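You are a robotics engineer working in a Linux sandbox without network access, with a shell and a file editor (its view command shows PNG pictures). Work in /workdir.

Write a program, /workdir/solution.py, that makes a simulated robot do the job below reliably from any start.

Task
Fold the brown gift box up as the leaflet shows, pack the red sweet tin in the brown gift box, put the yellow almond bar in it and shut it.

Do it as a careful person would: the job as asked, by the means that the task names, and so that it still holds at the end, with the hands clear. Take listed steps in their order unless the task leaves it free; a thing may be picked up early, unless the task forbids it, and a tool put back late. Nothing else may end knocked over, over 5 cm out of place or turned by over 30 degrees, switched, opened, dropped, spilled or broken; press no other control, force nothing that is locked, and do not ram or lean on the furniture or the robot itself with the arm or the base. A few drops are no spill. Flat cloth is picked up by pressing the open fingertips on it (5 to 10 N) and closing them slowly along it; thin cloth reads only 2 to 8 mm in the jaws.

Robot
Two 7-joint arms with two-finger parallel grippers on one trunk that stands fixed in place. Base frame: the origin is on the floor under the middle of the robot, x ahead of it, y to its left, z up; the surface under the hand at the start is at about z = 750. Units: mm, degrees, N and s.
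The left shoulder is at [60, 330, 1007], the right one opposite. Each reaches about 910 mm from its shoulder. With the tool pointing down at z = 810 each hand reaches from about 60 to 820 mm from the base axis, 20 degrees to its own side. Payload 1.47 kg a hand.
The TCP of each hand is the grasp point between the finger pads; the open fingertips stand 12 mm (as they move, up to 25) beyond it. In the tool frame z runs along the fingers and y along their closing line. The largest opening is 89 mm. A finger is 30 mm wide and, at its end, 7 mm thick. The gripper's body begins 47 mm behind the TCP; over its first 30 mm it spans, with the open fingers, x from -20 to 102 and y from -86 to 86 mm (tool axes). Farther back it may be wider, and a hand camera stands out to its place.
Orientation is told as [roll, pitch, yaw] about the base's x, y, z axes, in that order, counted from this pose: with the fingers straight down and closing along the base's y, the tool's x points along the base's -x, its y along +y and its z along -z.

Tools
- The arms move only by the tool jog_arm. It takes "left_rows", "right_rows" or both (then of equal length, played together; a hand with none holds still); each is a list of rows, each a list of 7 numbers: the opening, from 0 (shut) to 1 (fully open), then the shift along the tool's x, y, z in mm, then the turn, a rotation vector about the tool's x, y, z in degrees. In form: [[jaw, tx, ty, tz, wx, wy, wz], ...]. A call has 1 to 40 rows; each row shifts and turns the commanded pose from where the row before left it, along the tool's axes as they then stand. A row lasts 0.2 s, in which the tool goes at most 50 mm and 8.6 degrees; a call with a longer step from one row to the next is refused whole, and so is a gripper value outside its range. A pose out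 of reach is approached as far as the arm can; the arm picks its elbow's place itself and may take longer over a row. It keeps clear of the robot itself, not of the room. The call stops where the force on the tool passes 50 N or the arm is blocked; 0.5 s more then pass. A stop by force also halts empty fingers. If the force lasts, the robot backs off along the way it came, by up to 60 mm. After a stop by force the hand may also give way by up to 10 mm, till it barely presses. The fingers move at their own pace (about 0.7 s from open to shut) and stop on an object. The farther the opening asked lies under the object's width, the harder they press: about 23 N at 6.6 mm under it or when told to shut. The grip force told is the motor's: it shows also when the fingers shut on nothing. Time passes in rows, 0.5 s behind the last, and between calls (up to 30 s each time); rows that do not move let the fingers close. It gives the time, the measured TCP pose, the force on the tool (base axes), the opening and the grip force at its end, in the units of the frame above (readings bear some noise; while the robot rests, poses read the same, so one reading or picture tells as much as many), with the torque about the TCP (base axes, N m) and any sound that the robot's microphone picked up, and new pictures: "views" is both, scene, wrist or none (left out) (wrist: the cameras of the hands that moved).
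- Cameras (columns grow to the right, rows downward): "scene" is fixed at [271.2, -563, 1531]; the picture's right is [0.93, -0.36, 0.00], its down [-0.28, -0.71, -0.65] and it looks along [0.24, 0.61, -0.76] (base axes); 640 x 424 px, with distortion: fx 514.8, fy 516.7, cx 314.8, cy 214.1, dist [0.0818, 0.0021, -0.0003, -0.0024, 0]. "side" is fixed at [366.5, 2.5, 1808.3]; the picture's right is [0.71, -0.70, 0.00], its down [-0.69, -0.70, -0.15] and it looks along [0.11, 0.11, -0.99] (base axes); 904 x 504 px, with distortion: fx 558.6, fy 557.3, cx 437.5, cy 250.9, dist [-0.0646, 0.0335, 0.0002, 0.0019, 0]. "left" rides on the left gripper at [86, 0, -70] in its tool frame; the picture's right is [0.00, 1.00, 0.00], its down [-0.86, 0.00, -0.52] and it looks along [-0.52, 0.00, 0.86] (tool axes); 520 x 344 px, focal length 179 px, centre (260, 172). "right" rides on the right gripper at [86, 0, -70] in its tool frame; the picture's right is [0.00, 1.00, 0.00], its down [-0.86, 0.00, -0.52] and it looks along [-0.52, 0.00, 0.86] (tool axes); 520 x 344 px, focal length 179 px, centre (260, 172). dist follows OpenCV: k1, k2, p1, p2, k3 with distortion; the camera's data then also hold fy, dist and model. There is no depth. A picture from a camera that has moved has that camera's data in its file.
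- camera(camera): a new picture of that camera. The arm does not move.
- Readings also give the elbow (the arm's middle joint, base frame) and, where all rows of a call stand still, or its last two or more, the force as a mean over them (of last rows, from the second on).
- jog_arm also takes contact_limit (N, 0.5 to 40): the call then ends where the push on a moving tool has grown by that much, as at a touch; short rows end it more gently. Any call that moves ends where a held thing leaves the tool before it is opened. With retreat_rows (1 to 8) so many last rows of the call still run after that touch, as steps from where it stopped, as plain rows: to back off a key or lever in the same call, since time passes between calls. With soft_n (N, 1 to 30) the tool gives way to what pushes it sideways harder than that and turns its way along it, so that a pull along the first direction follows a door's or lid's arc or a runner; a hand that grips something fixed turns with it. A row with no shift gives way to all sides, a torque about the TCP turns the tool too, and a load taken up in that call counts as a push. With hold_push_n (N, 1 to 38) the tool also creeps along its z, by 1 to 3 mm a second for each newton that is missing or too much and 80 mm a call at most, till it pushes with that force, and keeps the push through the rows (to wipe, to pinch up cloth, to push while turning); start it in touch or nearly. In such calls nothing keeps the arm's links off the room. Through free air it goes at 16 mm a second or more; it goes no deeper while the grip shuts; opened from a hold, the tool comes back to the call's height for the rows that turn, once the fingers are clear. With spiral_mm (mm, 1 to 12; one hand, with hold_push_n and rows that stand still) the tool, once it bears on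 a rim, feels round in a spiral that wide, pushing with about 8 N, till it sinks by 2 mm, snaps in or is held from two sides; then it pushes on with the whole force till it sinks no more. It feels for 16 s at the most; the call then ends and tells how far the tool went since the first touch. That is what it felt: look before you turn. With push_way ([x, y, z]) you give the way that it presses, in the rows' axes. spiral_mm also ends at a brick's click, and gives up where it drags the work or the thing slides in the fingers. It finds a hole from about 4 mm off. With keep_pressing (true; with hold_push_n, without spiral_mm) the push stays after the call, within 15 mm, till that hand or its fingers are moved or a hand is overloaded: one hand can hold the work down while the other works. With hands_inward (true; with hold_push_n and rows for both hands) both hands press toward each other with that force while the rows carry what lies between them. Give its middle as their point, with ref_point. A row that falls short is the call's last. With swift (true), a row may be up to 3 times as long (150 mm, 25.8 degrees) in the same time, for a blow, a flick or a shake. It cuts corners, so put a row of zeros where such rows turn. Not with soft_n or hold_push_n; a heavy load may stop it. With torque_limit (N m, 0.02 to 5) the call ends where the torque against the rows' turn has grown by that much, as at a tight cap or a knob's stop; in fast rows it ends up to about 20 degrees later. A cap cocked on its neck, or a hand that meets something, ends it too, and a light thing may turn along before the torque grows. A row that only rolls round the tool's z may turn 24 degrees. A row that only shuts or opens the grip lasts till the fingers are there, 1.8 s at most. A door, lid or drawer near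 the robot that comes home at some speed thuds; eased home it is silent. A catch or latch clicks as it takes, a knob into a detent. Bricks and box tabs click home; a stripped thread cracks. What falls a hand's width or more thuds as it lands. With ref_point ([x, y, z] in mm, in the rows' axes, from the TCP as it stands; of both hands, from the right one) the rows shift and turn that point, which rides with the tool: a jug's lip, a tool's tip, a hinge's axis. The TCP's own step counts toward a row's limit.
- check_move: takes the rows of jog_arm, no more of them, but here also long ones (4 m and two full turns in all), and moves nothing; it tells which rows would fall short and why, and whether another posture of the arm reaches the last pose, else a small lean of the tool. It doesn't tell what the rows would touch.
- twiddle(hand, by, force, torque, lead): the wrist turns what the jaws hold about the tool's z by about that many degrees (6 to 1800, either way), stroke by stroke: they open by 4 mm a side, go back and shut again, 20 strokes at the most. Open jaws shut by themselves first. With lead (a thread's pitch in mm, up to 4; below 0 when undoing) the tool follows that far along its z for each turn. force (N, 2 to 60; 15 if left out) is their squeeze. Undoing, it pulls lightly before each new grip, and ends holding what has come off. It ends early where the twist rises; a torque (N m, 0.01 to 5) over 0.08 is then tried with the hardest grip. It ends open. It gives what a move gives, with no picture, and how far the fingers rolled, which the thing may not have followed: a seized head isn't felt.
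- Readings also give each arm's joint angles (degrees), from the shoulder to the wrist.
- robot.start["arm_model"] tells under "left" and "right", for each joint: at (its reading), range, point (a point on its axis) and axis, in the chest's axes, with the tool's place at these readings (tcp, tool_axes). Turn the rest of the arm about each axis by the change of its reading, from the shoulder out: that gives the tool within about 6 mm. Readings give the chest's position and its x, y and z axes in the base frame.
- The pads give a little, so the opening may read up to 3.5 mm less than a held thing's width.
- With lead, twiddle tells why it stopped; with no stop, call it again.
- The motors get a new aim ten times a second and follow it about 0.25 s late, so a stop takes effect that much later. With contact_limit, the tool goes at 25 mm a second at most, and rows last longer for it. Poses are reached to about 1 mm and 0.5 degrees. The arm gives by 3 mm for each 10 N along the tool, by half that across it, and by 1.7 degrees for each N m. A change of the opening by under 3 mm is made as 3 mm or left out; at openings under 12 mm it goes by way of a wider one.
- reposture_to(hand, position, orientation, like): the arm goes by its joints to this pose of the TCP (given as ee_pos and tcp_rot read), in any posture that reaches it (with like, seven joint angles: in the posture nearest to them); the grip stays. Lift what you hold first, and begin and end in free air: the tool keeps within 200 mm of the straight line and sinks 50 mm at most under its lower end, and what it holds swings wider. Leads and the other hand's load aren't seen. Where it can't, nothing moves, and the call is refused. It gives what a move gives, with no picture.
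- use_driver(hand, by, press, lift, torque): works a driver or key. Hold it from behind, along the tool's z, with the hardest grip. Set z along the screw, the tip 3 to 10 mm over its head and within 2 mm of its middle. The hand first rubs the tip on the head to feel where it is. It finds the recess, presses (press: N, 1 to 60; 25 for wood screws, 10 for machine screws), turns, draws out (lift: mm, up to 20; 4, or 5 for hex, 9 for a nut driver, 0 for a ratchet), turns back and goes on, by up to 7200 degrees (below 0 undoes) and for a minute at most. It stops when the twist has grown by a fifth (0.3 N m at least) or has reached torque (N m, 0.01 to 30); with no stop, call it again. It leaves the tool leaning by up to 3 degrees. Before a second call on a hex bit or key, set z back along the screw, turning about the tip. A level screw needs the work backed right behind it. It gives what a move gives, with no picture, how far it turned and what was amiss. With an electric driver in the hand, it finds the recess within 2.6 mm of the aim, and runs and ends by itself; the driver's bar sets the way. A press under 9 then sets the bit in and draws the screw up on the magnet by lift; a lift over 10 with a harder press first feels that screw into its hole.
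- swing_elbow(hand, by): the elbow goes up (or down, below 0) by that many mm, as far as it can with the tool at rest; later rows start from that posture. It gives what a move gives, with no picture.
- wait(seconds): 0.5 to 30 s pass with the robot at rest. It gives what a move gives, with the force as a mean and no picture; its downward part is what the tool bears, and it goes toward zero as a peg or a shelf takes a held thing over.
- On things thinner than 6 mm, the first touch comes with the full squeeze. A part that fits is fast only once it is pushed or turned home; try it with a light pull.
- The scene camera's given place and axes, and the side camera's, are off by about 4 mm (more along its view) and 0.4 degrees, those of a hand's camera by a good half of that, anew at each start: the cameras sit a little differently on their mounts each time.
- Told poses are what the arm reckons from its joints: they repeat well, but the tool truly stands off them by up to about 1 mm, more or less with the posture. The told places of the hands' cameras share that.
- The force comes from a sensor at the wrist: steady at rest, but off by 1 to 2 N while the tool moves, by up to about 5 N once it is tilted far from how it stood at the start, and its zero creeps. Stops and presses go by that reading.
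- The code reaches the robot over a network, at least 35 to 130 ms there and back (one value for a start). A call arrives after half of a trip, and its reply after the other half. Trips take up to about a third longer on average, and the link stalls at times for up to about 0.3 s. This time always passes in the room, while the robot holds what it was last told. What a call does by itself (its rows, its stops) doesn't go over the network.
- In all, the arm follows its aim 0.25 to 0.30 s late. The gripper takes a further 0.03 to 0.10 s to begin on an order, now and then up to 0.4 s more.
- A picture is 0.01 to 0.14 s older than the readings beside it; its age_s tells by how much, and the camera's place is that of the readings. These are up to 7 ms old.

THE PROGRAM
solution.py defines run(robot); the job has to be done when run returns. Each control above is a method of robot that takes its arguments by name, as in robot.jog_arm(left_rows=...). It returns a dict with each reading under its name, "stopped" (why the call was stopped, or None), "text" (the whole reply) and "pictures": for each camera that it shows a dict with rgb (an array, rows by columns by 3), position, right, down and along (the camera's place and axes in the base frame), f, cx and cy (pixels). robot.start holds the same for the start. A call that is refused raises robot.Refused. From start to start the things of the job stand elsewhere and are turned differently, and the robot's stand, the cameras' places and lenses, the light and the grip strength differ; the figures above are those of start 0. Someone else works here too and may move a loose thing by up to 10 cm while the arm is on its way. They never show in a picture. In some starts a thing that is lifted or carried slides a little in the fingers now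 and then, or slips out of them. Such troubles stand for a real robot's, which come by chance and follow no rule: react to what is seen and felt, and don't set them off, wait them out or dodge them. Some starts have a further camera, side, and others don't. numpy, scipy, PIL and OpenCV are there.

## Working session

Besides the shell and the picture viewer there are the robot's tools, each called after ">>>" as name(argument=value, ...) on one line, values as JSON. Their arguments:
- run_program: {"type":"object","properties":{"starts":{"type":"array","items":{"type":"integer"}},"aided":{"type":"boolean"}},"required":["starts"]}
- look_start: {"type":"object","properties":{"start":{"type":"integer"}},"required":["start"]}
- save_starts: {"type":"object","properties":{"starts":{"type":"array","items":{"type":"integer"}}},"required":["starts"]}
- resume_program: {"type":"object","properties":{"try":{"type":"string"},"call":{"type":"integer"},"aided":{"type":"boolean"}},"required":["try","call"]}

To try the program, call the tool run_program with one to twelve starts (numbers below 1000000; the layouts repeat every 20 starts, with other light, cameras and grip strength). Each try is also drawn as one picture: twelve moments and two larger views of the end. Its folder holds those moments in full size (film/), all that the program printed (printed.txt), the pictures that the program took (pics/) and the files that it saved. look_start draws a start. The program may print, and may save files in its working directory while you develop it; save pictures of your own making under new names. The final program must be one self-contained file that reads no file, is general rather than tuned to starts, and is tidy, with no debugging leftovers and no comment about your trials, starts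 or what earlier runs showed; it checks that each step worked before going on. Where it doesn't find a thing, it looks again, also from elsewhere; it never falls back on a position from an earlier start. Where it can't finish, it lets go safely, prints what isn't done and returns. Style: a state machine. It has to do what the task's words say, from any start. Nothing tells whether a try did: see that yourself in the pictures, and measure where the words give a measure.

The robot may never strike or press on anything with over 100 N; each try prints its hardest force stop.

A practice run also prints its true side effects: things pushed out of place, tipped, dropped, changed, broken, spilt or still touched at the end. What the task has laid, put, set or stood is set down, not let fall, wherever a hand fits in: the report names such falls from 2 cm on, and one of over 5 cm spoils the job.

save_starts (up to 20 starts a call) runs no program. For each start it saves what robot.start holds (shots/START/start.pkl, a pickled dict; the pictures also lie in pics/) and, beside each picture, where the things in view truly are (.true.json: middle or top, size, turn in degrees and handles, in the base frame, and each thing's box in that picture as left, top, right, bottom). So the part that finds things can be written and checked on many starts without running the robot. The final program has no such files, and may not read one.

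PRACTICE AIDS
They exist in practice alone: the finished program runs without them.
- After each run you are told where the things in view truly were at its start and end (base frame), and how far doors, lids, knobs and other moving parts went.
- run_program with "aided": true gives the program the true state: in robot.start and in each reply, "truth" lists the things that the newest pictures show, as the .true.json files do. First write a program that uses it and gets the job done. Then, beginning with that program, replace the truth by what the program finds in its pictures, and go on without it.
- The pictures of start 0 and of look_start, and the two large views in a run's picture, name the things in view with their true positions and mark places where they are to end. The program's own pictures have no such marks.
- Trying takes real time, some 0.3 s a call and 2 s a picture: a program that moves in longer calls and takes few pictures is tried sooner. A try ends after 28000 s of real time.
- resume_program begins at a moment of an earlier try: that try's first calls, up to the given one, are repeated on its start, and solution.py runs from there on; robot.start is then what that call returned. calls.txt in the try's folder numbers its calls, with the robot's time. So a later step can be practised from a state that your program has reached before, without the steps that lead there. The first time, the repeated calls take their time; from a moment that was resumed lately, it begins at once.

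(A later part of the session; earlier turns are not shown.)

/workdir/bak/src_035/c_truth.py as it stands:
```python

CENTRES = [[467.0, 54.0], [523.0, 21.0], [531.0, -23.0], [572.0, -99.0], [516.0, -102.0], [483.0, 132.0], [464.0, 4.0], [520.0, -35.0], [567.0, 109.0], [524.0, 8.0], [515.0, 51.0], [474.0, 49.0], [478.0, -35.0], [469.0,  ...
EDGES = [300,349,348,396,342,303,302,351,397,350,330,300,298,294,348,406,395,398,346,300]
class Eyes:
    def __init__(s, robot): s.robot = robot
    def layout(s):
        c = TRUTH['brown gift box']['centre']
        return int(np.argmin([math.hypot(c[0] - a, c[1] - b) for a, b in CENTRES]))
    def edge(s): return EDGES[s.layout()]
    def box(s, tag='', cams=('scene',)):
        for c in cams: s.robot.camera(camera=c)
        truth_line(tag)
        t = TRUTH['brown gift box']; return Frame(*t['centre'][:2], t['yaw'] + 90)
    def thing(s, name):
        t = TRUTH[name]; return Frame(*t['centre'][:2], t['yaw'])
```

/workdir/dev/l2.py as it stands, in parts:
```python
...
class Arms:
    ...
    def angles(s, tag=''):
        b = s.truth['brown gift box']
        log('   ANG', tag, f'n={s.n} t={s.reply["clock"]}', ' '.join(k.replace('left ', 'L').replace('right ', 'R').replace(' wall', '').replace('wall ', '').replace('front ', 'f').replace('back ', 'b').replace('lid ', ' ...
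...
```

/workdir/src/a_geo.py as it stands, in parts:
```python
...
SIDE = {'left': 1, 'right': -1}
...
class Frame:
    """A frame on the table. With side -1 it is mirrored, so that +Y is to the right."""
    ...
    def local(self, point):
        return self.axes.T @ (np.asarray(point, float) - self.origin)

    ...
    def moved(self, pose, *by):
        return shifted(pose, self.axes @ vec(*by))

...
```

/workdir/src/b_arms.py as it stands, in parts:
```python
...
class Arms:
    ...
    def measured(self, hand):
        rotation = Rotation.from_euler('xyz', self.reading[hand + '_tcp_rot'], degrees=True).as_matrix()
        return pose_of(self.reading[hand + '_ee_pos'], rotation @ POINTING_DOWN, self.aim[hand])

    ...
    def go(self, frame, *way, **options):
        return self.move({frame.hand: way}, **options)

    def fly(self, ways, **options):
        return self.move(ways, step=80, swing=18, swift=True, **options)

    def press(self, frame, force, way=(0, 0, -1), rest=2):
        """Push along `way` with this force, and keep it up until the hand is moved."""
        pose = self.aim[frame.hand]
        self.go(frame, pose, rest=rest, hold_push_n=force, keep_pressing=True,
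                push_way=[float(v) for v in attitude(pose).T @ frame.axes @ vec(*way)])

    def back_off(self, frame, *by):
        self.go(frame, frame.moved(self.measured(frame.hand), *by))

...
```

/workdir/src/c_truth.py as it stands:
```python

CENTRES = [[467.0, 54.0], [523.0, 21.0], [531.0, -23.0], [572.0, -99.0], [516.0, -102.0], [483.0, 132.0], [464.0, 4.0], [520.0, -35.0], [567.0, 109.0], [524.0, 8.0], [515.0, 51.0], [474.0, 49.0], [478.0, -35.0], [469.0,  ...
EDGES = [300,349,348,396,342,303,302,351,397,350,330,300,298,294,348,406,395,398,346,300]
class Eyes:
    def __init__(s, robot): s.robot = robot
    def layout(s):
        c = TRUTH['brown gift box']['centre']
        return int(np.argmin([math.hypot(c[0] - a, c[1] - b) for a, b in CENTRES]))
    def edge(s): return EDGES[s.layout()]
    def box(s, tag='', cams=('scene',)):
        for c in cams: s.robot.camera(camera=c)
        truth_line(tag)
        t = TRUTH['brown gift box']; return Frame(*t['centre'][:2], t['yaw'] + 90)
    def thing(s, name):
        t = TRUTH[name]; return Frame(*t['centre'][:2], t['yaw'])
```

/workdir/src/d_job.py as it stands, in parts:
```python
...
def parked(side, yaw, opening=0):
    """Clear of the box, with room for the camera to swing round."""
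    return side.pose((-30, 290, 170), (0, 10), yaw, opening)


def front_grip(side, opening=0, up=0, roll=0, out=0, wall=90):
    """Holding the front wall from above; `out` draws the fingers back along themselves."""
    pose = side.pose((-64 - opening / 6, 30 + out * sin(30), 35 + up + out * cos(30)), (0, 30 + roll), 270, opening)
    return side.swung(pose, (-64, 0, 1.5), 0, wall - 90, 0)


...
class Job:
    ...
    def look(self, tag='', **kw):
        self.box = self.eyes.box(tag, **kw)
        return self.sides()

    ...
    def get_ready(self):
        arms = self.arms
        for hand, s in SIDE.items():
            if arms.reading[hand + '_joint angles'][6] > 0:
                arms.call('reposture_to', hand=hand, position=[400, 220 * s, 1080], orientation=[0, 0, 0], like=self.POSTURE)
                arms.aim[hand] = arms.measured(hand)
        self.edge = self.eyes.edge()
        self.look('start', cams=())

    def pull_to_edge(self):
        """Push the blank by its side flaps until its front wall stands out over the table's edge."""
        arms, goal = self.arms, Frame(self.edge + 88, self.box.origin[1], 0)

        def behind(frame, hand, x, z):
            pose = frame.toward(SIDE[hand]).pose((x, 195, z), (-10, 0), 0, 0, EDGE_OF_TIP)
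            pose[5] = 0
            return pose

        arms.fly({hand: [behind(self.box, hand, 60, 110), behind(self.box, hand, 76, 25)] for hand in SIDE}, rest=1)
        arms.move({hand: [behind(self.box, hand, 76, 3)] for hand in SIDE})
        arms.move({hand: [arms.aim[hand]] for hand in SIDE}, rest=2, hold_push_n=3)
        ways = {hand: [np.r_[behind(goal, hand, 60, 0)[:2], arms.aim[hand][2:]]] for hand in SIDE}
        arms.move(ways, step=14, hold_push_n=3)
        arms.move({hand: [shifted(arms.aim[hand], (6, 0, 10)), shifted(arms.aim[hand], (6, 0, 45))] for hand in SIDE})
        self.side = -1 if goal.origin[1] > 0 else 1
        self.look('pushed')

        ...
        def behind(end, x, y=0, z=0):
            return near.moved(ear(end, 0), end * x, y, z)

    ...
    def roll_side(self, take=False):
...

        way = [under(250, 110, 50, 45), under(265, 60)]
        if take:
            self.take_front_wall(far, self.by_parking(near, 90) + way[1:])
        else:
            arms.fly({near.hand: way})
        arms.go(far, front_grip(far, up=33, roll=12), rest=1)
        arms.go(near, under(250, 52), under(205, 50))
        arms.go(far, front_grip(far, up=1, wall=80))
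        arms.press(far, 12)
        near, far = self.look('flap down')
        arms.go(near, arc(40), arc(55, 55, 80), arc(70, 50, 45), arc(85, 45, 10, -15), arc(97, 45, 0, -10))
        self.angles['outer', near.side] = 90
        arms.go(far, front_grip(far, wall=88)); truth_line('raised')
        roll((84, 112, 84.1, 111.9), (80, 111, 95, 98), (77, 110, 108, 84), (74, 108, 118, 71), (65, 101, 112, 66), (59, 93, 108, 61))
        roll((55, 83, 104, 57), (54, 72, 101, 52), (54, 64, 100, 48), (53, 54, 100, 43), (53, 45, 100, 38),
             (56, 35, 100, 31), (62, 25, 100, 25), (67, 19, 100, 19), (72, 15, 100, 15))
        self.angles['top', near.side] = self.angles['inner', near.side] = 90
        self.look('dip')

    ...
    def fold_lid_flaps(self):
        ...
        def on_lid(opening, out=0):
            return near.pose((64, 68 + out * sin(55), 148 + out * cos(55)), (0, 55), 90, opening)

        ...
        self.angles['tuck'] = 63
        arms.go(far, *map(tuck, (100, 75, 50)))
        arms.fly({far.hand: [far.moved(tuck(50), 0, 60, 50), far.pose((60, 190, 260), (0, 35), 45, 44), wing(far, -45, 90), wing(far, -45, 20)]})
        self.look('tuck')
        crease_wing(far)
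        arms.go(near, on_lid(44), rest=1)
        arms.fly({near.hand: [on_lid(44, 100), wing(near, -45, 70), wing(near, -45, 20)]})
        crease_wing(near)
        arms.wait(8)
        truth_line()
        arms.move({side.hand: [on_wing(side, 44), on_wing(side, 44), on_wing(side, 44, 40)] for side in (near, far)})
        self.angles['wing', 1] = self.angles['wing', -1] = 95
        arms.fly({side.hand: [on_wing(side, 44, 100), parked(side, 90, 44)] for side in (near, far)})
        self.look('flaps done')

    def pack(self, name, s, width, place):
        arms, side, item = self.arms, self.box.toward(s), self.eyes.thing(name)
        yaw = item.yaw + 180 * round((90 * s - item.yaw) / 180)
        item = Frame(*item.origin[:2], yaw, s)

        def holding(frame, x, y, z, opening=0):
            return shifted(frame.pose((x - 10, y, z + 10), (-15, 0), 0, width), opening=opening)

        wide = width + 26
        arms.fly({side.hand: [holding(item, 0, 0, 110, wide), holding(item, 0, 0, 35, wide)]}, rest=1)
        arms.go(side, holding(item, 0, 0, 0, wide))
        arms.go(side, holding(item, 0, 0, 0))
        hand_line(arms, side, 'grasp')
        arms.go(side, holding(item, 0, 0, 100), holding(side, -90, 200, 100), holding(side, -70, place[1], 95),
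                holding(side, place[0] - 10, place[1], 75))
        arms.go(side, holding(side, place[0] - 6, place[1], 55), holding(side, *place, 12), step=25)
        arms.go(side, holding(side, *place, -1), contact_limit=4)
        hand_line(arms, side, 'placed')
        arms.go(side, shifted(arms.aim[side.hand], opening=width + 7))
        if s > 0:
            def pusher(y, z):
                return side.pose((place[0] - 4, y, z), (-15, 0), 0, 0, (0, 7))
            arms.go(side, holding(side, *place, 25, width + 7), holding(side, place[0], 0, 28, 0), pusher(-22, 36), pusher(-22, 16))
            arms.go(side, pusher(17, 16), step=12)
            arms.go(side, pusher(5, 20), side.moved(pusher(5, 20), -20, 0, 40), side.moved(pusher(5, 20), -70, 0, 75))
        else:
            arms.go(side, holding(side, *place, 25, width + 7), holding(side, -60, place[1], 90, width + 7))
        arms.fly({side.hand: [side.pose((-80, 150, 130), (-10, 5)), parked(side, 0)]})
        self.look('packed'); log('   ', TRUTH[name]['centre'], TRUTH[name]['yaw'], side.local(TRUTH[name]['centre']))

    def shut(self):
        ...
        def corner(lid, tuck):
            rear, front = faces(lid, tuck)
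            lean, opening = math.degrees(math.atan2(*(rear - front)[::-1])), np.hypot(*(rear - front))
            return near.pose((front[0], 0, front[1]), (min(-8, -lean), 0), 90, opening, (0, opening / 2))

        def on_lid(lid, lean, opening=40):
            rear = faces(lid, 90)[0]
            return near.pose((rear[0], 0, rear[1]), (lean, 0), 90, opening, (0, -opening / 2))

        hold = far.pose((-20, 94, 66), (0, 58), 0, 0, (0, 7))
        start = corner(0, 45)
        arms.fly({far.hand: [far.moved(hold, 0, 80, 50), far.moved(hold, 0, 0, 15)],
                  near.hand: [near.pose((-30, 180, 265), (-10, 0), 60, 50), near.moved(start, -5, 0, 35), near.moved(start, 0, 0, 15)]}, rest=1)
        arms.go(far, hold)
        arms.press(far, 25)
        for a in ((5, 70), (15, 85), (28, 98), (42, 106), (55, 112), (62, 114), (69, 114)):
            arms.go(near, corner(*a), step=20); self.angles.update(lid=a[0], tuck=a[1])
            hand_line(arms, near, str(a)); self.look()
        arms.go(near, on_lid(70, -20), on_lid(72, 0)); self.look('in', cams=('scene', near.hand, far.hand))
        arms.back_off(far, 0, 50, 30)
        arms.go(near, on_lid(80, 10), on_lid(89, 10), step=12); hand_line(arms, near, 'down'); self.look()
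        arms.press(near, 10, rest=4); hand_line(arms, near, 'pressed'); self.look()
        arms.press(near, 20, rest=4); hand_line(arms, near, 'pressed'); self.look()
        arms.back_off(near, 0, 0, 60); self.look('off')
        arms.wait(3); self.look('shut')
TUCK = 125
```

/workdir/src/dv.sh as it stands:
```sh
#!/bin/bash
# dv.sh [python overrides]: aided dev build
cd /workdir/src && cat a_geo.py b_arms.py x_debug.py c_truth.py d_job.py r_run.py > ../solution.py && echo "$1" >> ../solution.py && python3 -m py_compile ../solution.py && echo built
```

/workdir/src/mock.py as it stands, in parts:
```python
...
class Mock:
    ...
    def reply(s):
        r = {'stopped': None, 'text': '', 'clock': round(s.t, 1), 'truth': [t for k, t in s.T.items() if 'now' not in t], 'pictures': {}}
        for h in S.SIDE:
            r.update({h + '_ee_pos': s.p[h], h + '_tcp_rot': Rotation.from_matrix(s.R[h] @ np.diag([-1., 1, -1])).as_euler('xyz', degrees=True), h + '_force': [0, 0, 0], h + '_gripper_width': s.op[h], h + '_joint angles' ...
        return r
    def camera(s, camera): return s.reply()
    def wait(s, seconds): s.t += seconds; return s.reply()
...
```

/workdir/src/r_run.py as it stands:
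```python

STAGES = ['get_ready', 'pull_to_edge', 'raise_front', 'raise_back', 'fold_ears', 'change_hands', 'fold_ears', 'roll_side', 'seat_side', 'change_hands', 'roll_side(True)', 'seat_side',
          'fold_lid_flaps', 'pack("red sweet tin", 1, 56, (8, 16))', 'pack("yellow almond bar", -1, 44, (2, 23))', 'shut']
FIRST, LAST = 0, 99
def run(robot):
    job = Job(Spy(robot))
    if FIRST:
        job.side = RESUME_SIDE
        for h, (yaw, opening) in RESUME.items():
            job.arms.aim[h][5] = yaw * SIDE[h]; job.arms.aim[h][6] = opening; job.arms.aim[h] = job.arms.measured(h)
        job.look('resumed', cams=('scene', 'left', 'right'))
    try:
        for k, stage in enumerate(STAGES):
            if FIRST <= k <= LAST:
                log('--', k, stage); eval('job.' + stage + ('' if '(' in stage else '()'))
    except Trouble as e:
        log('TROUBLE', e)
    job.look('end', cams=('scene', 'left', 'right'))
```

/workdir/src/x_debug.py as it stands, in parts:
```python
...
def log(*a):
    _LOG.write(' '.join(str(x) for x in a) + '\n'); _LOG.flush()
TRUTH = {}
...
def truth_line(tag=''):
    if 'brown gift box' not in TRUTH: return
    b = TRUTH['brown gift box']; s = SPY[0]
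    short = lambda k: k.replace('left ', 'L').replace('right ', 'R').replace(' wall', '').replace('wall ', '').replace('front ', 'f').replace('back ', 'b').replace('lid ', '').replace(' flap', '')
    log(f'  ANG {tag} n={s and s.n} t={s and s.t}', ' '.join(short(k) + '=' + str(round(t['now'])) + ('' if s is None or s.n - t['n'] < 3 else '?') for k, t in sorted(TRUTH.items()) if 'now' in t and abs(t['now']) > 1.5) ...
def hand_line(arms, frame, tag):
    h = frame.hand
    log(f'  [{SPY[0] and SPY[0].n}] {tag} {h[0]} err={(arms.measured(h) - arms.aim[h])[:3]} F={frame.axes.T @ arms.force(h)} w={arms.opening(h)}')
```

```bash
cd /workdir/src; python3 - <<'E'
s=open('c_truth.py').read()
s=s.replace('''    def box(s, tag='', cams=('scene',)):
        for c in cams: s.robot.camera(camera=c)
        truth_line(tag)
''','''    def box(s, tag='', cams=('scene', 'left', 'right'), angles=None):
        pics = {}
        for c in cams:
            rep = s.robot.camera(camera=c); pics[c] = rep['pictures'][c]
        if cams and 'rgb' in pics[c]:
            import pickle
            s.count = getattr(s, 'count', 0) + 1
            pickle.dump(dict(tag=tag, pics=pics, truth=dict(TRUTH), n=s.robot.n, angles=dict(angles or {}), reading={k: v for k, v in rep.items() if k.startswith(('left_', 'right_'))}), open(f'look{s.count:02d}.pkl', 'wb'))
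        truth_line(tag)
''')
open('c_truth.py','w').write(s)
s=open('mock.py').read()
s=s.replace("'pictures': {}}","'pictures': {c: {} for c in ('left', 'right', 'scene', 'side')}}")
open('mock.py','w').write(s)
s=open('d_job.py').read()
s=s.replace("self.box = self.eyes.box(tag, **kw)","self.box = self.eyes.box(tag, angles=self.angles, **kw)")
s=s.replace('''        arms.fly({hand: [behind(self.box, hand, 60, 110), behind(self.box, hand, 76, 25)] for hand in SIDE}, rest=1)
''','''        arms.fly({hand: [behind(self.box, hand, 60, 110)] for hand in SIDE}, rest=1)
        self.look('hover')
        arms.fly({hand: [behind(self.box, hand, 76, 25)] for hand in SIDE}, rest=1)
''')
s=s.replace("arms.go(far, front_grip(far, up=1, wall=80))","arms.go(far, front_grip(far, up=1, wall=90 if take else 80))")
s=s.replace("arms.go(far, front_grip(far, wall=88)); truth_line('raised')","arms.go(far, front_grip(far, wall=90 if take else 88)); truth_line('raised')")
s=s.replace("arms.wait(8)","arms.wait(3)")
s=s.replace('''        arms.fly({side.hand: [holding(item, 0, 0, 110, wide), holding(item, 0, 0, 35, wide)]}, rest=1)
        arms.go(side, holding(item, 0, 0, 0, wide))
''','''        arms.fly({side.hand: [holding(item, 0, 0, 110, wide)]}, rest=1)
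        self.look('over ' + name, cams=(side.hand,))
        item = self.eyes.thing(name)
        item = Frame(*item.origin[:2], item.yaw + 180 * round((90 * s - item.yaw) / 180), s)
        arms.go(side, holding(item, 0, 0, 35, wide), rest=1)
        self.look('at ' + name, cams=(side.hand,))
        arms.go(side, holding(item, 0, 0, 0, wide), contact_limit=8)
''')
s=s.replace('''                holding(side, place[0] - 10, place[1], 75))
''','''                holding(side, place[0] - 10, place[1], 75))
        self.look('holding ' + name); log('   ', side.local(TRUTH[name]['centre']), TRUTH[name]['yaw'], TRUTH[name].get('tilt')); hand_line(arms, side, 'holding')
''')
a=s.index("        for a in ((5, 70)")
s=s[:a]+'''        arms.go(near, *[corner(*a) for a in ((5, 70), (15, 85), (28, 98), (42, 106), (55, 112), (62, 114), (69, 114))], step=20)
        self.angles.update(lid=69, tuck=114)
        hand_line(arms, near, 'corner'); truth_line()
        arms.go(near, on_lid(70, -20), on_lid(72, 0))
        self.angles.update(lid=70, tuck=102)
        arms.go(far, far.moved(arms.measured(far.hand), 0, 0, 8), far.moved(arms.measured(far.hand), 0, 50, 30))
        self.look('in')
        arms.go(near, on_lid(80, 10), on_lid(89, 10), step=12); hand_line(arms, near, 'down'); truth_line()
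        arms.press(near, 10, rest=4); hand_line(arms, near, 'pressed'); truth_line()
        self.angles.update(lid=90, tuck=90)
        arms.back_off(near, 0, 0, 60)
        arms.fly({near.hand: [parked(near, 90, 40)], far.hand: [parked(far, 0)]})
        arms.wait(3); self.look('shut')
TUCK = 125
'''
s=s.replace("self.look('start', cams=())","self.look('start')")
open('d_job.py','w').write(s)
s=open('r_run.py').read()
s=s.replace("    job.look('end', cams=('scene', 'left', 'right'))\n","    if job.box: job.look('end')\n")
open('r_run.py','w').write(s)
E
./dv.sh; python3 mock.py all 12; python3 mock.py 12 2 'shut|pack' | cut -c1-200
```

```text
built
time 268 []
12 pack:652 (1) l.fing~tin:-4@1
12 pack:654 (25) l.fing~tin:1@1
12 pack:658 (1) l.fing~floor:-1@1
12 pack:660 (1) l.link~top+:-1@1 l.link~inner+:-1@1
12 pack:652 (1) r.fing~bar:-4@1
12 pack:660 (1) r.link~top-:-2@1 r.link~inner-:-2@1
12 shut:695 (1) l.fing~top+:-2@1 l.fing~outer+:-0@1
12 shut:696 (3) l.fing~top+:-2@1 l.fing~outer+:-0@1
12 shut:697 (14) r.link~tuck:-11@8 r.fing~tuck:-4@4
12 shut:700 (7) r.fing~lid:-3@4
12 shut:702 (3) l.fing~wing+:-2@1 l.fing~lid:1@1
12 shut:704 (4) r.fing~lid:-4@4
12 shut:705 (5) r.fing~lid:-4@1
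time 268 []
```

>>> run_program(starts=[0,1,2,3,4,5,6,7,8,15], aided=true)

```text
start 0: the program ran to its end; ended at 271 s after 202 calls; force stops 0; side effects: none; picture: runs/036_start0/film.png
truly, at the start (base frame, mm): brown gift box middle [467.0, 54.0, 751.0], turned -83.0 degrees; red sweet tin middle [487.0, 353.0, 760.0], turned -94.0 degrees; brown gift box inside top [471.0, 54.0, 753.0], turned -83.0 degrees; yellow almond bar middle [494.0, -253.0, 759.0], turned -91.0 degrees; brown gift box left inner wall middle [442.0, 251.0, 751.0], turned to 0.0 degrees (shut 90.0, open 0.0); brown gift box left wall top middle [447.0, 217.0, 751.0], turned to 0.0 degrees (shut 90.0, open 0.0); brown gift box left outer wall middle [451.0, 183.0, 751.0], turned to 0.0 degrees (shut 90.0, open 0.0); brown gift box left front ear middle [358.0, 165.0, 751.0], turned to -0.0 degrees (shut 90.0, open 0.0); brown gift box left back ear middle [545.0, 188.0, 751.0], turned to 0.0 degrees (shut 90.0, open 0.0); brown gift box right front ear middle [388.0, -80.0, 751.0], turned to -0.0 degrees (shut 90.0, open 0.0); brown gift box front wall middle [372.0, 42.0, 751.0], turned to 0.0 degrees (shut 90.0, open 0.0); brown gift box right outer wall middle [482.0, -75.0, 751.0], turned to 0.0 degrees (shut 90.0, open 0.0); brown gift box right wall top middle [487.0, -110.0, 751.0], turned to 0.0 degrees (shut 90.0, open 0.0); brown gift box right inner wall middle [491.0, -144.0, 751.0], turned to 0.0 degrees (shut 90.0, open 0.0); brown gift box back wall middle [562.0, 65.0, 751.0], turned to -0.0 degrees (shut 90.0, open 0.0); brown gift box left lid wing middle [643.0, 187.0, 751.0], turned to 0.0 degrees (shut 90.0, open 0.0)
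truly, at the end (base frame, mm): brown gift box middle [327.0, 78.0, 751.0], turned -82.0 degrees; red sweet tin middle [332.0, 119.0, 763.0], turned -174.0 degrees; brown gift box inside top [331.0, 79.0, 753.0], turned -82.0 degrees; yellow almond bar middle [494.0, -253.0, 759.0], turned -91.0 degrees; brown gift box left wall top middle [308.0, 222.0, 797.0], turned to 39.2 degrees (shut 90.0, open 0.0); brown gift box left inner wall middle [311.0, 197.0, 817.0], turned to 66.0 degrees (shut 90.0, open 0.0); brown gift box left lid wing middle [372.0, 195.0, 878.0], turned to 10.8 degrees (shut 90.0, open 0.0); brown gift box left outer wall middle [311.0, 199.0, 773.0], turned to 42.0 degrees (shut 90.0, open 0.0); brown gift box left front ear middle [279.0, 169.0, 782.0], turned to 86.4 degrees (shut 90.0, open 0.0); brown gift box left back ear middle [350.0, 179.0, 782.0], turned to 85.7 degrees (shut 90.0, open 0.0); brown gift box right lid wing middle [400.0, -23.0, 878.0], turned to 15.0 degrees (shut 90.0, open 0.0); brown gift box tuck flap middle [366.0, 83.0, 952.0], turned to 61.0 degrees (shut 90.0, open 0.0); brown gift box right wall top middle [340.0, -16.0, 814.0], turned to 91.6 degrees (shut 90.0, open 0.0); brown gift box lid middle [391.0, 87.0, 877.0], turned to 1.1 degrees (shut 90.0, open 0.0); brown gift box front wall middle [264.0, 69.0, 783.0], turned to 89.6 degrees (shut 90.0, open 0.0); brown gift box right outer wall middle [341.0, -20.0, 783.0], turned to 89.6 degrees (shut 90.0, open 0.0)
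truly, parts that move: brown gift box left inner wall turns from 90 (shut) to 0 (open) degrees: 0 at the start, 0 to 114.1 on the way, 66 at the end; brown gift box left wall top turns from 90 (shut) to 0 (open) degrees: 0 at the start, -0.3 to 70.9 on the way, 39.2 at the end; brown gift box left outer wall turns from 90 (shut) to 0 (open) degrees: 0 at the start, 0 to 90.5 on the way, 42 at the end; brown gift box left front ear turns from 90 (shut) to 0 (open) degrees: -0 at the start, -16.1 to 166.1 on the way, 86.4 at the end; brown gift box left back ear turns from 90 (shut) to 0 (open) degrees: 0 at the start, -78.3 to 154.7 on the way, 85.7 at the end; brown gift box right front ear turns from 90 (shut) to 0 (open) degrees: -0 at the start, -16.1 to 165.7 on the way, 89.6 at the end; brown gift box front wall turns from 90 (shut) to 0 (open) degrees: 0 at the start, 0 to 142.5 on the way, 89.6 at the end; brown gift box right outer wall turns from 90 (shut) to 0 (open) degrees: 0 at the start, 0 to 90.4 on the way, 89.6 at the end

start 1: the program ran to its end; ended at 296 s after 240 calls; force stops 0; side effects: none; picture: runs/036_start1/film.png
truly, at the start (base frame, mm): brown gift box middle [523.0, 21.0, 751.0], turned -94.0 degrees; red sweet tin middle [530.0, 304.0, 760.0], turned -87.0 degrees; brown gift box inside top [527.0, 20.0, 753.0], turned -94.0 degrees; yellow almond bar middle [550.0, -310.0, 759.0], turned -90.0 degrees; brown gift box right inner wall middle [511.0, -178.0, 751.0], turned to 0.0 degrees (shut 90.0, open 0.0); brown gift box right front ear middle [421.0, -97.0, 751.0], turned to -0.0 degrees (shut 90.0, open 0.0); brown gift box right wall top middle [513.0, -144.0, 751.0], turned to 0.0 degrees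 (shut 90.0, open 0.0); brown gift box left front ear middle [436.0, 150.0, 751.0], turned to -0.0 degrees (shut 90.0, open 0.0); brown gift box right outer wall middle [515.0, -109.0, 751.0], turned to 0.0 degrees (shut 90.0, open 0.0); brown gift box left inner wall middle [535.0, 219.0, 751.0], turned to 0.0 degrees (shut 90.0, open 0.0); brown gift box left wall top middle [533.0, 185.0, 751.0], turned to 0.0 degrees (shut 90.0, open 0.0); brown gift box left outer wall middle [531.0, 150.0, 751.0], turned to 0.0 degrees (shut 90.0, open 0.0); brown gift box right back ear middle [609.0, -109.0, 751.0], turned to 0.0 degrees (shut 90.0, open 0.0); brown gift box front wall middle [428.0, 26.0, 751.0], turned to 0.0 degrees (shut 90.0, open 0.0); brown gift box left back ear middle [624.0, 138.0, 751.0], turned to 0.0 degrees (shut 90.0, open 0.0); brown gift box back wall middle [618.0, 15.0, 751.0], turned to -0.0 degrees (shut 90.0, open 0.0)
truly, at the end (base frame, mm): brown gift box middle [455.0, 19.0, 751.0], turned -88.0 degrees; red sweet tin middle [463.0, 64.0, 763.0], turned -180.0 degrees; brown gift box inside top [459.0, 19.0, 753.0], turned -88.0 degrees; yellow almond bar middle [457.0, -3.0, 762.0], turned 2.0 degrees; brown gift box left wall top middle [452.0, 114.0, 815.0], turned to 85.5 degrees (shut 90.0, open 0.0); brown gift box right wall top middle [458.0, -76.0, 814.0], turned to 91.5 degrees (shut 90.0, open 0.0); brown gift box left outer wall middle [452.0, 117.0, 783.0], turned to 89.6 degrees (shut 90.0, open 0.0); brown gift box right outer wall middle [458.0, -80.0, 783.0], turned to 89.6 degrees (shut 90.0, open 0.0); brown gift box left front ear middle [416.0, 113.0, 782.0], turned to 89.6 degrees (shut 90.0, open 0.0); brown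 gift box right front ear middle [423.0, -77.0, 782.0], turned to 89.6 degrees (shut 90.0, open 0.0); brown gift box left inner wall middle [452.0, 110.0, 784.0], turned to 93.8 degrees (shut 90.0, open 0.0); brown gift box right inner wall middle [458.0, -73.0, 783.0], turned to 87.9 degrees (shut 90.0, open 0.0); brown gift box left lid wing middle [452.0, 101.0, 789.0], turned to 102.2 degrees (shut 90.0, open 0.0); brown gift box right lid wing middle [458.0, -64.0, 789.0], turned to 99.6 degrees (shut 90.0, open 0.0); brown gift box left back ear middle [487.0, 115.0, 781.0], turned to 89.6 degrees (shut 90.0, open 0.0); brown gift box right back ear middle [493.0, -75.0, 781.0], turned to 89.6 degrees (shut 90.0, open 0.0)
truly, parts that move: brown gift box right inner wall turns from 90 (shut) to 0 (open) degrees: 0 at the start, 0 to 108.8 on the way, 87.9 at the end; brown gift box right front ear turns from 90 (shut) to 0 (open) degrees: -0 at the start, -17.5 to 162.5 on the way, 89.6 at the end; brown gift box right wall top turns from 90 (shut) to 0 (open) degrees: 0 at the start, 0 to 99.3 on the way, 91.5 at the end; brown gift box left front ear turns from 90 (shut) to 0 (open) degrees: -0 at the start, -17.5 to 166 on the way, 89.6 at the end; brown gift box right outer wall turns from 90 (shut) to 0 (open) degrees: 0 at the start, 0 to 90.4 on the way, 89.6 at the end; brown gift box left inner wall turns from 90 (shut) to 0 (open) degrees: 0 at the start, 0 to 113.1 on the way, 93.8 at the end; brown gift box left wall top turns from 90 (shut) to 0 (open) degrees: 0 at the start, -0.3 to 85.6 on the way, 85.5 at the end; brown gift box left outer wall turns from 90 (shut) to 0 (open) degrees: 0 at the start, 0 to 90.4 on the way, 89.6 at the end

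start 2: the program ran to its end; ended at 296 s after 232 calls; force stops 0; side effects: none; picture: runs/036_start2/film.png
truly, at the start (base frame, mm): brown gift box middle [531.0, -23.0, 751.0], turned -89.0 degrees; red sweet tin middle [528.0, 260.0, 760.0], turned -79.0 degrees; brown gift box inside top [535.0, -23.0, 753.0], turned -89.0 degrees; yellow almond bar middle [536.0, -359.0, 759.0], turned -93.0 degrees; brown gift box left front ear middle [436.0, 100.0, 751.0], turned to -0.0 degrees (shut 90.0, open 0.0); brown gift box left wall top middle [529.0, 142.0, 751.0], turned to 0.0 degrees (shut 90.0, open 0.0); brown gift box left inner wall middle [529.0, 176.0, 751.0], turned to 0.0 degrees (shut 90.0, open 0.0); brown gift box left outer wall middle [530.0, 107.0, 751.0], turned to 0.0 degrees (shut 90.0, open 0.0); brown gift box right front ear middle [439.0, -148.0, 751.0], turned to -0.0 degrees (shut 90.0, open 0.0); brown gift box front wall middle [436.0, -24.0, 751.0], turned to 0.0 degrees (shut 90.0, open 0.0); brown gift box right wall top middle [533.0, -188.0, 751.0], turned to 0.0 degrees (shut 90.0, open 0.0); brown gift box left back ear middle [624.0, 102.0, 751.0], turned to 0.0 degrees (shut 90.0, open 0.0); brown gift box right outer wall middle [533.0, -153.0, 751.0], turned to 0.0 degrees (shut 90.0, open 0.0); brown gift box right inner wall middle [534.0, -222.0, 751.0], turned to 0.0 degrees (shut 90.0, open 0.0); brown gift box back wall middle [627.0, -22.0, 751.0], turned to -0.0 degrees (shut 90.0, open 0.0); brown gift box right back ear middle [627.0, -145.0, 751.0], turned to 0.0 degrees (shut 90.0, open 0.0)
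truly, at the end (base frame, mm): brown gift box middle [445.0, -22.0, 751.0], turned -94.0 degrees; red sweet tin middle [459.0, 22.0, 763.0], turned 170.0 degrees; brown gift box inside top [448.0, -22.0, 753.0], turned -94.0 degrees; yellow almond bar middle [447.0, -44.0, 762.0], turned -4.0 degrees; brown gift box right wall top middle [437.0, -117.0, 815.0], turned to 87.3 degrees (shut 90.0, open 0.0); brown gift box left wall top middle [452.0, 73.0, 814.0], turned to 93.9 degrees (shut 90.0, open 0.0); brown gift box right outer wall middle [437.0, -120.0, 783.0], turned to 89.6 degrees (shut 90.0, open 0.0); brown gift box left outer wall middle [452.0, 77.0, 783.0], turned to 89.6 degrees (shut 90.0, open 0.0); brown gift box left front ear middle [416.0, 76.0, 782.0], turned to 89.6 degrees (shut 90.0, open 0.0); brown gift box right front ear middle [401.0, -114.0, 782.0], turned to 89.6 degrees (shut 90.0, open 0.0); brown gift box right inner wall middle [437.0, -113.0, 784.0], turned to 92.0 degrees (shut 90.0, open 0.0); brown gift box left inner wall middle [452.0, 69.0, 783.0], turned to 85.4 degrees (shut 90.0, open 0.0); brown gift box left lid wing middle [451.0, 61.0, 789.0], turned to 99.7 degrees (shut 90.0, open 0.0); brown gift box right lid wing middle [438.0, -103.0, 789.0], turned to 103.0 degrees (shut 90.0, open 0.0); brown gift box right back ear middle [472.0, -119.0, 781.0], turned to 89.6 degrees (shut 90.0, open 0.0); brown gift box left back ear middle [487.0, 70.0, 781.0], turned to 89.6 degrees (shut 90.0, open 0.0)
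truly, parts that move: brown gift box left front ear turns from 90 (shut) to 0 (open) degrees: -0 at the start, -17.6 to 167.8 on the way, 89.6 at the end; brown gift box left wall top turns from 90 (shut) to 0 (open) degrees: 0 at the start, -0.1 to 99 on the way, 93.9 at the end; brown gift box left inner wall turns from 90 (shut) to 0 (open) degrees: 0 at the start, 0 to 109.5 on the way, 85.4 at the end; brown gift box left outer wall turns from 90 (shut) to 0 (open) degrees: 0 at the start, 0 to 90.4 on the way, 89.6 at the end; brown gift box right front ear turns from 90 (shut) to 0 (open) degrees: -0 at the start, -17.6 to 164.4 on the way, 89.6 at the end; brown gift box front wall turns from 90 (shut) to 0 (open) degrees: 0 at the start, 0 to 143.2 on the way, 89.2 at the end; brown gift box right wall top turns from 90 (shut) to 0 (open) degrees: 0 at the start, -0.3 to 89.6 on the way, 87.3 at the end; brown gift box left back ear turns from 90 (shut) to 0 (open) degrees: 0 at the start, -78 to 154.1 on the way, 89.6 at the end

start 3: the program ran to its end; ended at 298 s after 198 calls; force stops 0; side effects: gift tin is still touched; picture: runs/036_start3/film.png
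truly, at the start (base frame, mm): brown gift box middle [572.0, -99.0, 751.0], turned -94.0 degrees; red sweet tin middle [595.0, 208.0, 760.0], turned -88.0 degrees; brown gift box inside top [576.0, -99.0, 753.0], turned -94.0 degrees; yellow almond bar middle [600.0, -410.0, 759.0], turned -90.0 degrees; brown gift box left front ear middle [487.0, 31.0, 751.0], turned to -0.0 degrees (shut 90.0, open 0.0); brown gift box right front ear middle [470.0, -215.0, 751.0], turned to -0.0 degrees (shut 90.0, open 0.0); brown gift box left inner wall middle [586.0, 100.0, 751.0], turned to 0.0 degrees (shut 90.0, open 0.0); brown gift box left wall top middle [584.0, 66.0, 751.0], turned to 0.0 degrees (shut 90.0, open 0.0); brown gift box right inner wall middle [559.0, -297.0, 751.0], turned to 0.0 degrees (shut 90.0, open 0.0); brown gift box left outer wall middle [581.0, 31.0, 751.0], turned to 0.0 degrees (shut 90.0, open 0.0); brown gift box right wall top middle [561.0, -263.0, 751.0], turned to 0.0 degrees (shut 90.0, open 0.0); brown gift box right outer wall middle [564.0, -228.0, 751.0], turned to 0.0 degrees (shut 90.0, open 0.0); brown gift box front wall middle [477.0, -92.0, 751.0], turned to 0.0 degrees (shut 90.0, open 0.0); brown gift box left back ear middle [675.0, 18.0, 751.0], turned to 0.0 degrees (shut 90.0, open 0.0); brown gift box right back ear middle [658.0, -228.0, 751.0], turned to 0.0 degrees (shut 90.0, open 0.0); brown gift box back wall middle [668.0, -105.0, 751.0], turned to -0.0 degrees (shut 90.0, open 0.0)
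truly, at the end (base frame, mm): brown gift box middle [496.0, -169.0, 751.0], turned -23.0 degrees; red sweet tin middle [359.0, -54.0, 860.0], turned -113.0 degrees; brown gift box inside top [497.0, -165.0, 753.0], turned -23.0 degrees; yellow almond bar middle [600.0, -410.0, 759.0], turned -90.0 degrees; brown gift box left lid wing middle [424.0, -106.0, 873.0], turned to 81.9 degrees (shut 90.0, open 0.0); brown gift box left wall top middle [400.0, -129.0, 814.0], turned to 88.9 degrees (shut 90.0, open 0.0); brown gift box left back ear middle [421.0, -99.0, 782.0], turned to 89.0 degrees (shut 90.0, open 0.0); brown gift box left inner wall middle [431.0, -142.0, 817.0], turned to 5.8 degrees (shut 90.0, open 0.0); brown gift box left outer wall middle [401.0, -129.0, 783.0], turned to 81.3 degrees (shut 90.0, open 0.0); brown gift box left front ear middle [394.0, -165.0, 782.0], turned to 89.0 degrees (shut 90.0, open 0.0); brown gift box lid middle [516.0, -120.0, 876.0], turned to 10.6 degrees (shut 90.0, open 0.0); brown gift box tuck flap middle [510.0, -135.0, 965.0], turned to 1.3 degrees (shut 90.0, open 0.0); brown gift box back wall middle [521.0, -110.0, 783.0], turned to 89.7 degrees (shut 90.0, open 0.0); brown gift box front wall middle [471.0, -228.0, 783.0], turned to 89.9 degrees (shut 90.0, open 0.0); brown gift box right wall top middle [584.0, -206.0, 815.0], turned to 87.6 degrees (shut 90.0, open 0.0); brown gift box right lid wing middle [618.0, -163.0, 877.0], turned to 0.2 degrees (shut 90.0, open 0.0)
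truly, parts that move: brown gift box left front ear turns from 90 (shut) to 0 (open) degrees: -0 at the start, -12.9 to 165.7 on the way, 89 at the end; brown gift box right front ear turns from 90 (shut) to 0 (open) degrees: -0 at the start, -12.9 to 165.9 on the way, 89.6 at the end; brown gift box left inner wall turns from 90 (shut) to 0 (open) degrees: 0 at the start, 0 to 12.4 on the way, 5.8 at the end; brown gift box left wall top turns from 90 (shut) to 0 (open) degrees: 0 at the start, -0.1 to 99.1 on the way, 88.9 at the end; brown gift box right inner wall turns from 90 (shut) to 0 (open) degrees: 0 at the start, 0 to 109.7 on the way, 91.7 at the end; brown gift box left outer wall turns from 90 (shut) to 0 (open) degrees: 0 at the start, -0.1 to 90.4 on the way, 81.3 at the end; brown gift box right wall top turns from 90 (shut) to 0 (open) degrees: 0 at the start, -0.3 to 87.7 on the way, 87.6 at the end; brown gift box right outer wall turns from 90 (shut) to 0 (open) degrees: 0 at the start, 0 to 90.4 on the way, 89.6 at the end

start 4: the program ran to its end; ended at 334 s after 231 calls; force stops 0; side effects: gift box on the floor; picture: runs/036_start4/film.png
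truly, at the start (base frame, mm): brown gift box middle [516.0, -102.0, 751.0], turned -74.0 degrees; red sweet tin middle [535.0, 204.0, 760.0], turned -77.0 degrees; brown gift box inside top [520.0, -101.0, 753.0], turned -74.0 degrees; yellow almond bar middle [542.0, -405.0, 759.0], turned -89.0 degrees; brown gift box right front ear middle [459.0, -247.0, 751.0], turned to -0.0 degrees (shut 90.0, open 0.0); brown gift box left inner wall middle [463.0, 89.0, 751.0], turned to 0.0 degrees (shut 90.0, open 0.0); brown gift box left front ear middle [392.0, -9.0, 751.0], turned to -0.0 degrees (shut 90.0, open 0.0); brown gift box front wall middle [425.0, -128.0, 751.0], turned to 0.0 degrees (shut 90.0, open 0.0); brown gift box left wall top middle [472.0, 56.0, 751.0], turned to 0.0 degrees (shut 90.0, open 0.0); brown gift box left outer wall middle [482.0, 23.0, 751.0], turned to 0.0 degrees (shut 90.0, open 0.0); brown gift box right outer wall middle [551.0, -228.0, 751.0], turned to 0.0 degrees (shut 90.0, open 0.0); brown gift box right wall top middle [561.0, -261.0, 751.0], turned to 0.0 degrees (shut 90.0, open 0.0); brown gift box right inner wall middle [570.0, -294.0, 751.0], turned to 0.0 degrees (shut 90.0, open 0.0); brown gift box left back ear middle [574.0, 42.0, 751.0], turned to 0.0 degrees (shut 90.0, open 0.0); brown gift box right back ear middle [640.0, -196.0, 751.0], turned to 0.0 degrees (shut 90.0, open 0.0); brown gift box back wall middle [609.0, -77.0, 751.0], turned to -0.0 degrees (shut 90.0, open 0.0)
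truly, at the end (base frame, mm): brown gift box middle [269.0, 460.0, 73.0], turned 45.0 degrees; red sweet tin middle [451.0, 157.0, 760.0], turned 164.0 degrees; brown gift box inside top [270.0, 459.0, 77.0], turned 45.0 degrees; yellow almond bar middle [383.0, -145.0, 759.0], turned -26.0 degrees
truly, parts that move: brown gift box right front ear turns from 90 (shut) to 0 (open) degrees: -0 at the start, -22.1 to 166.9 on the way, 89.6 at the end; brown gift box left inner wall turns from 90 (shut) to 0 (open) degrees: 0 at the start, 0 to 8.1 on the way, 2.4 at the end; brown gift box left front ear turns from 90 (shut) to 0 (open) degrees: -0 at the start, -22.1 to 166.8 on the way, 87.2 at the end; brown gift box front wall turns from 90 (shut) to 0 (open) degrees: 0 at the start, 0 to 144.7 on the way, 90.2 at the end; brown gift box left wall top turns from 90 (shut) to 0 (open) degrees: 0 at the start, -0.1 to 99.1 on the way, 58 at the end; brown gift box left outer wall turns from 90 (shut) to 0 (open) degrees: 0 at the start, 0 to 90.4 on the way, 50 at the end; brown gift box right outer wall turns from 90 (shut) to 0 (open) degrees: 0 at the start, 0 to 90.4 on the way, 89.6 at the end; brown gift box right wall top turns from 90 (shut) to 0 (open) degrees: 0 at the start, -0.3 to 94.2 on the way, 90.1 at the end

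start 5: the program ran to its end; ended at 251 s after 200 calls; force stops 0; side effects: gift tin is still touched; picture: runs/036_start5/film.png
truly, at the start (base frame, mm): brown gift box middle [483.0, 132.0, 751.0], turned -86.0 degrees; red sweet tin middle [499.0, 417.0, 760.0], turned -103.0 degrees; brown gift box inside top [487.0, 132.0, 753.0], turned -86.0 degrees; yellow almond bar middle [493.0, -209.0, 759.0], turned -91.0 degrees; brown gift box left front ear middle [380.0, 248.0, 751.0], turned to -0.0 degrees (shut 90.0, open 0.0); brown gift box left outer wall middle [473.0, 262.0, 751.0], turned to 0.0 degrees (shut 90.0, open 0.0); brown gift box left wall top middle [471.0, 297.0, 751.0], turned to 0.0 degrees (shut 90.0, open 0.0); brown gift box left inner wall middle [468.0, 331.0, 751.0], turned to 0.0 degrees (shut 90.0, open 0.0); brown gift box front wall middle [388.0, 125.0, 751.0], turned to 0.0 degrees (shut 90.0, open 0.0); brown gift box right front ear middle [398.0, 2.0, 751.0], turned to -0.0 degrees (shut 90.0, open 0.0); brown gift box left back ear middle [568.0, 262.0, 751.0], turned to 0.0 degrees (shut 90.0, open 0.0); brown gift box right inner wall middle [498.0, -66.0, 751.0], turned to 0.0 degrees (shut 90.0, open 0.0); brown gift box right wall top middle [495.0, -32.0, 751.0], turned to 0.0 degrees (shut 90.0, open 0.0); brown gift box right outer wall middle [493.0, 3.0, 751.0], turned to 0.0 degrees (shut 90.0, open 0.0); brown gift box back wall middle [578.0, 139.0, 751.0], turned to -0.0 degrees (shut 90.0, open 0.0); brown gift box right back ear middle [586.0, 16.0, 751.0], turned to 0.0 degrees (shut 90.0, open 0.0)
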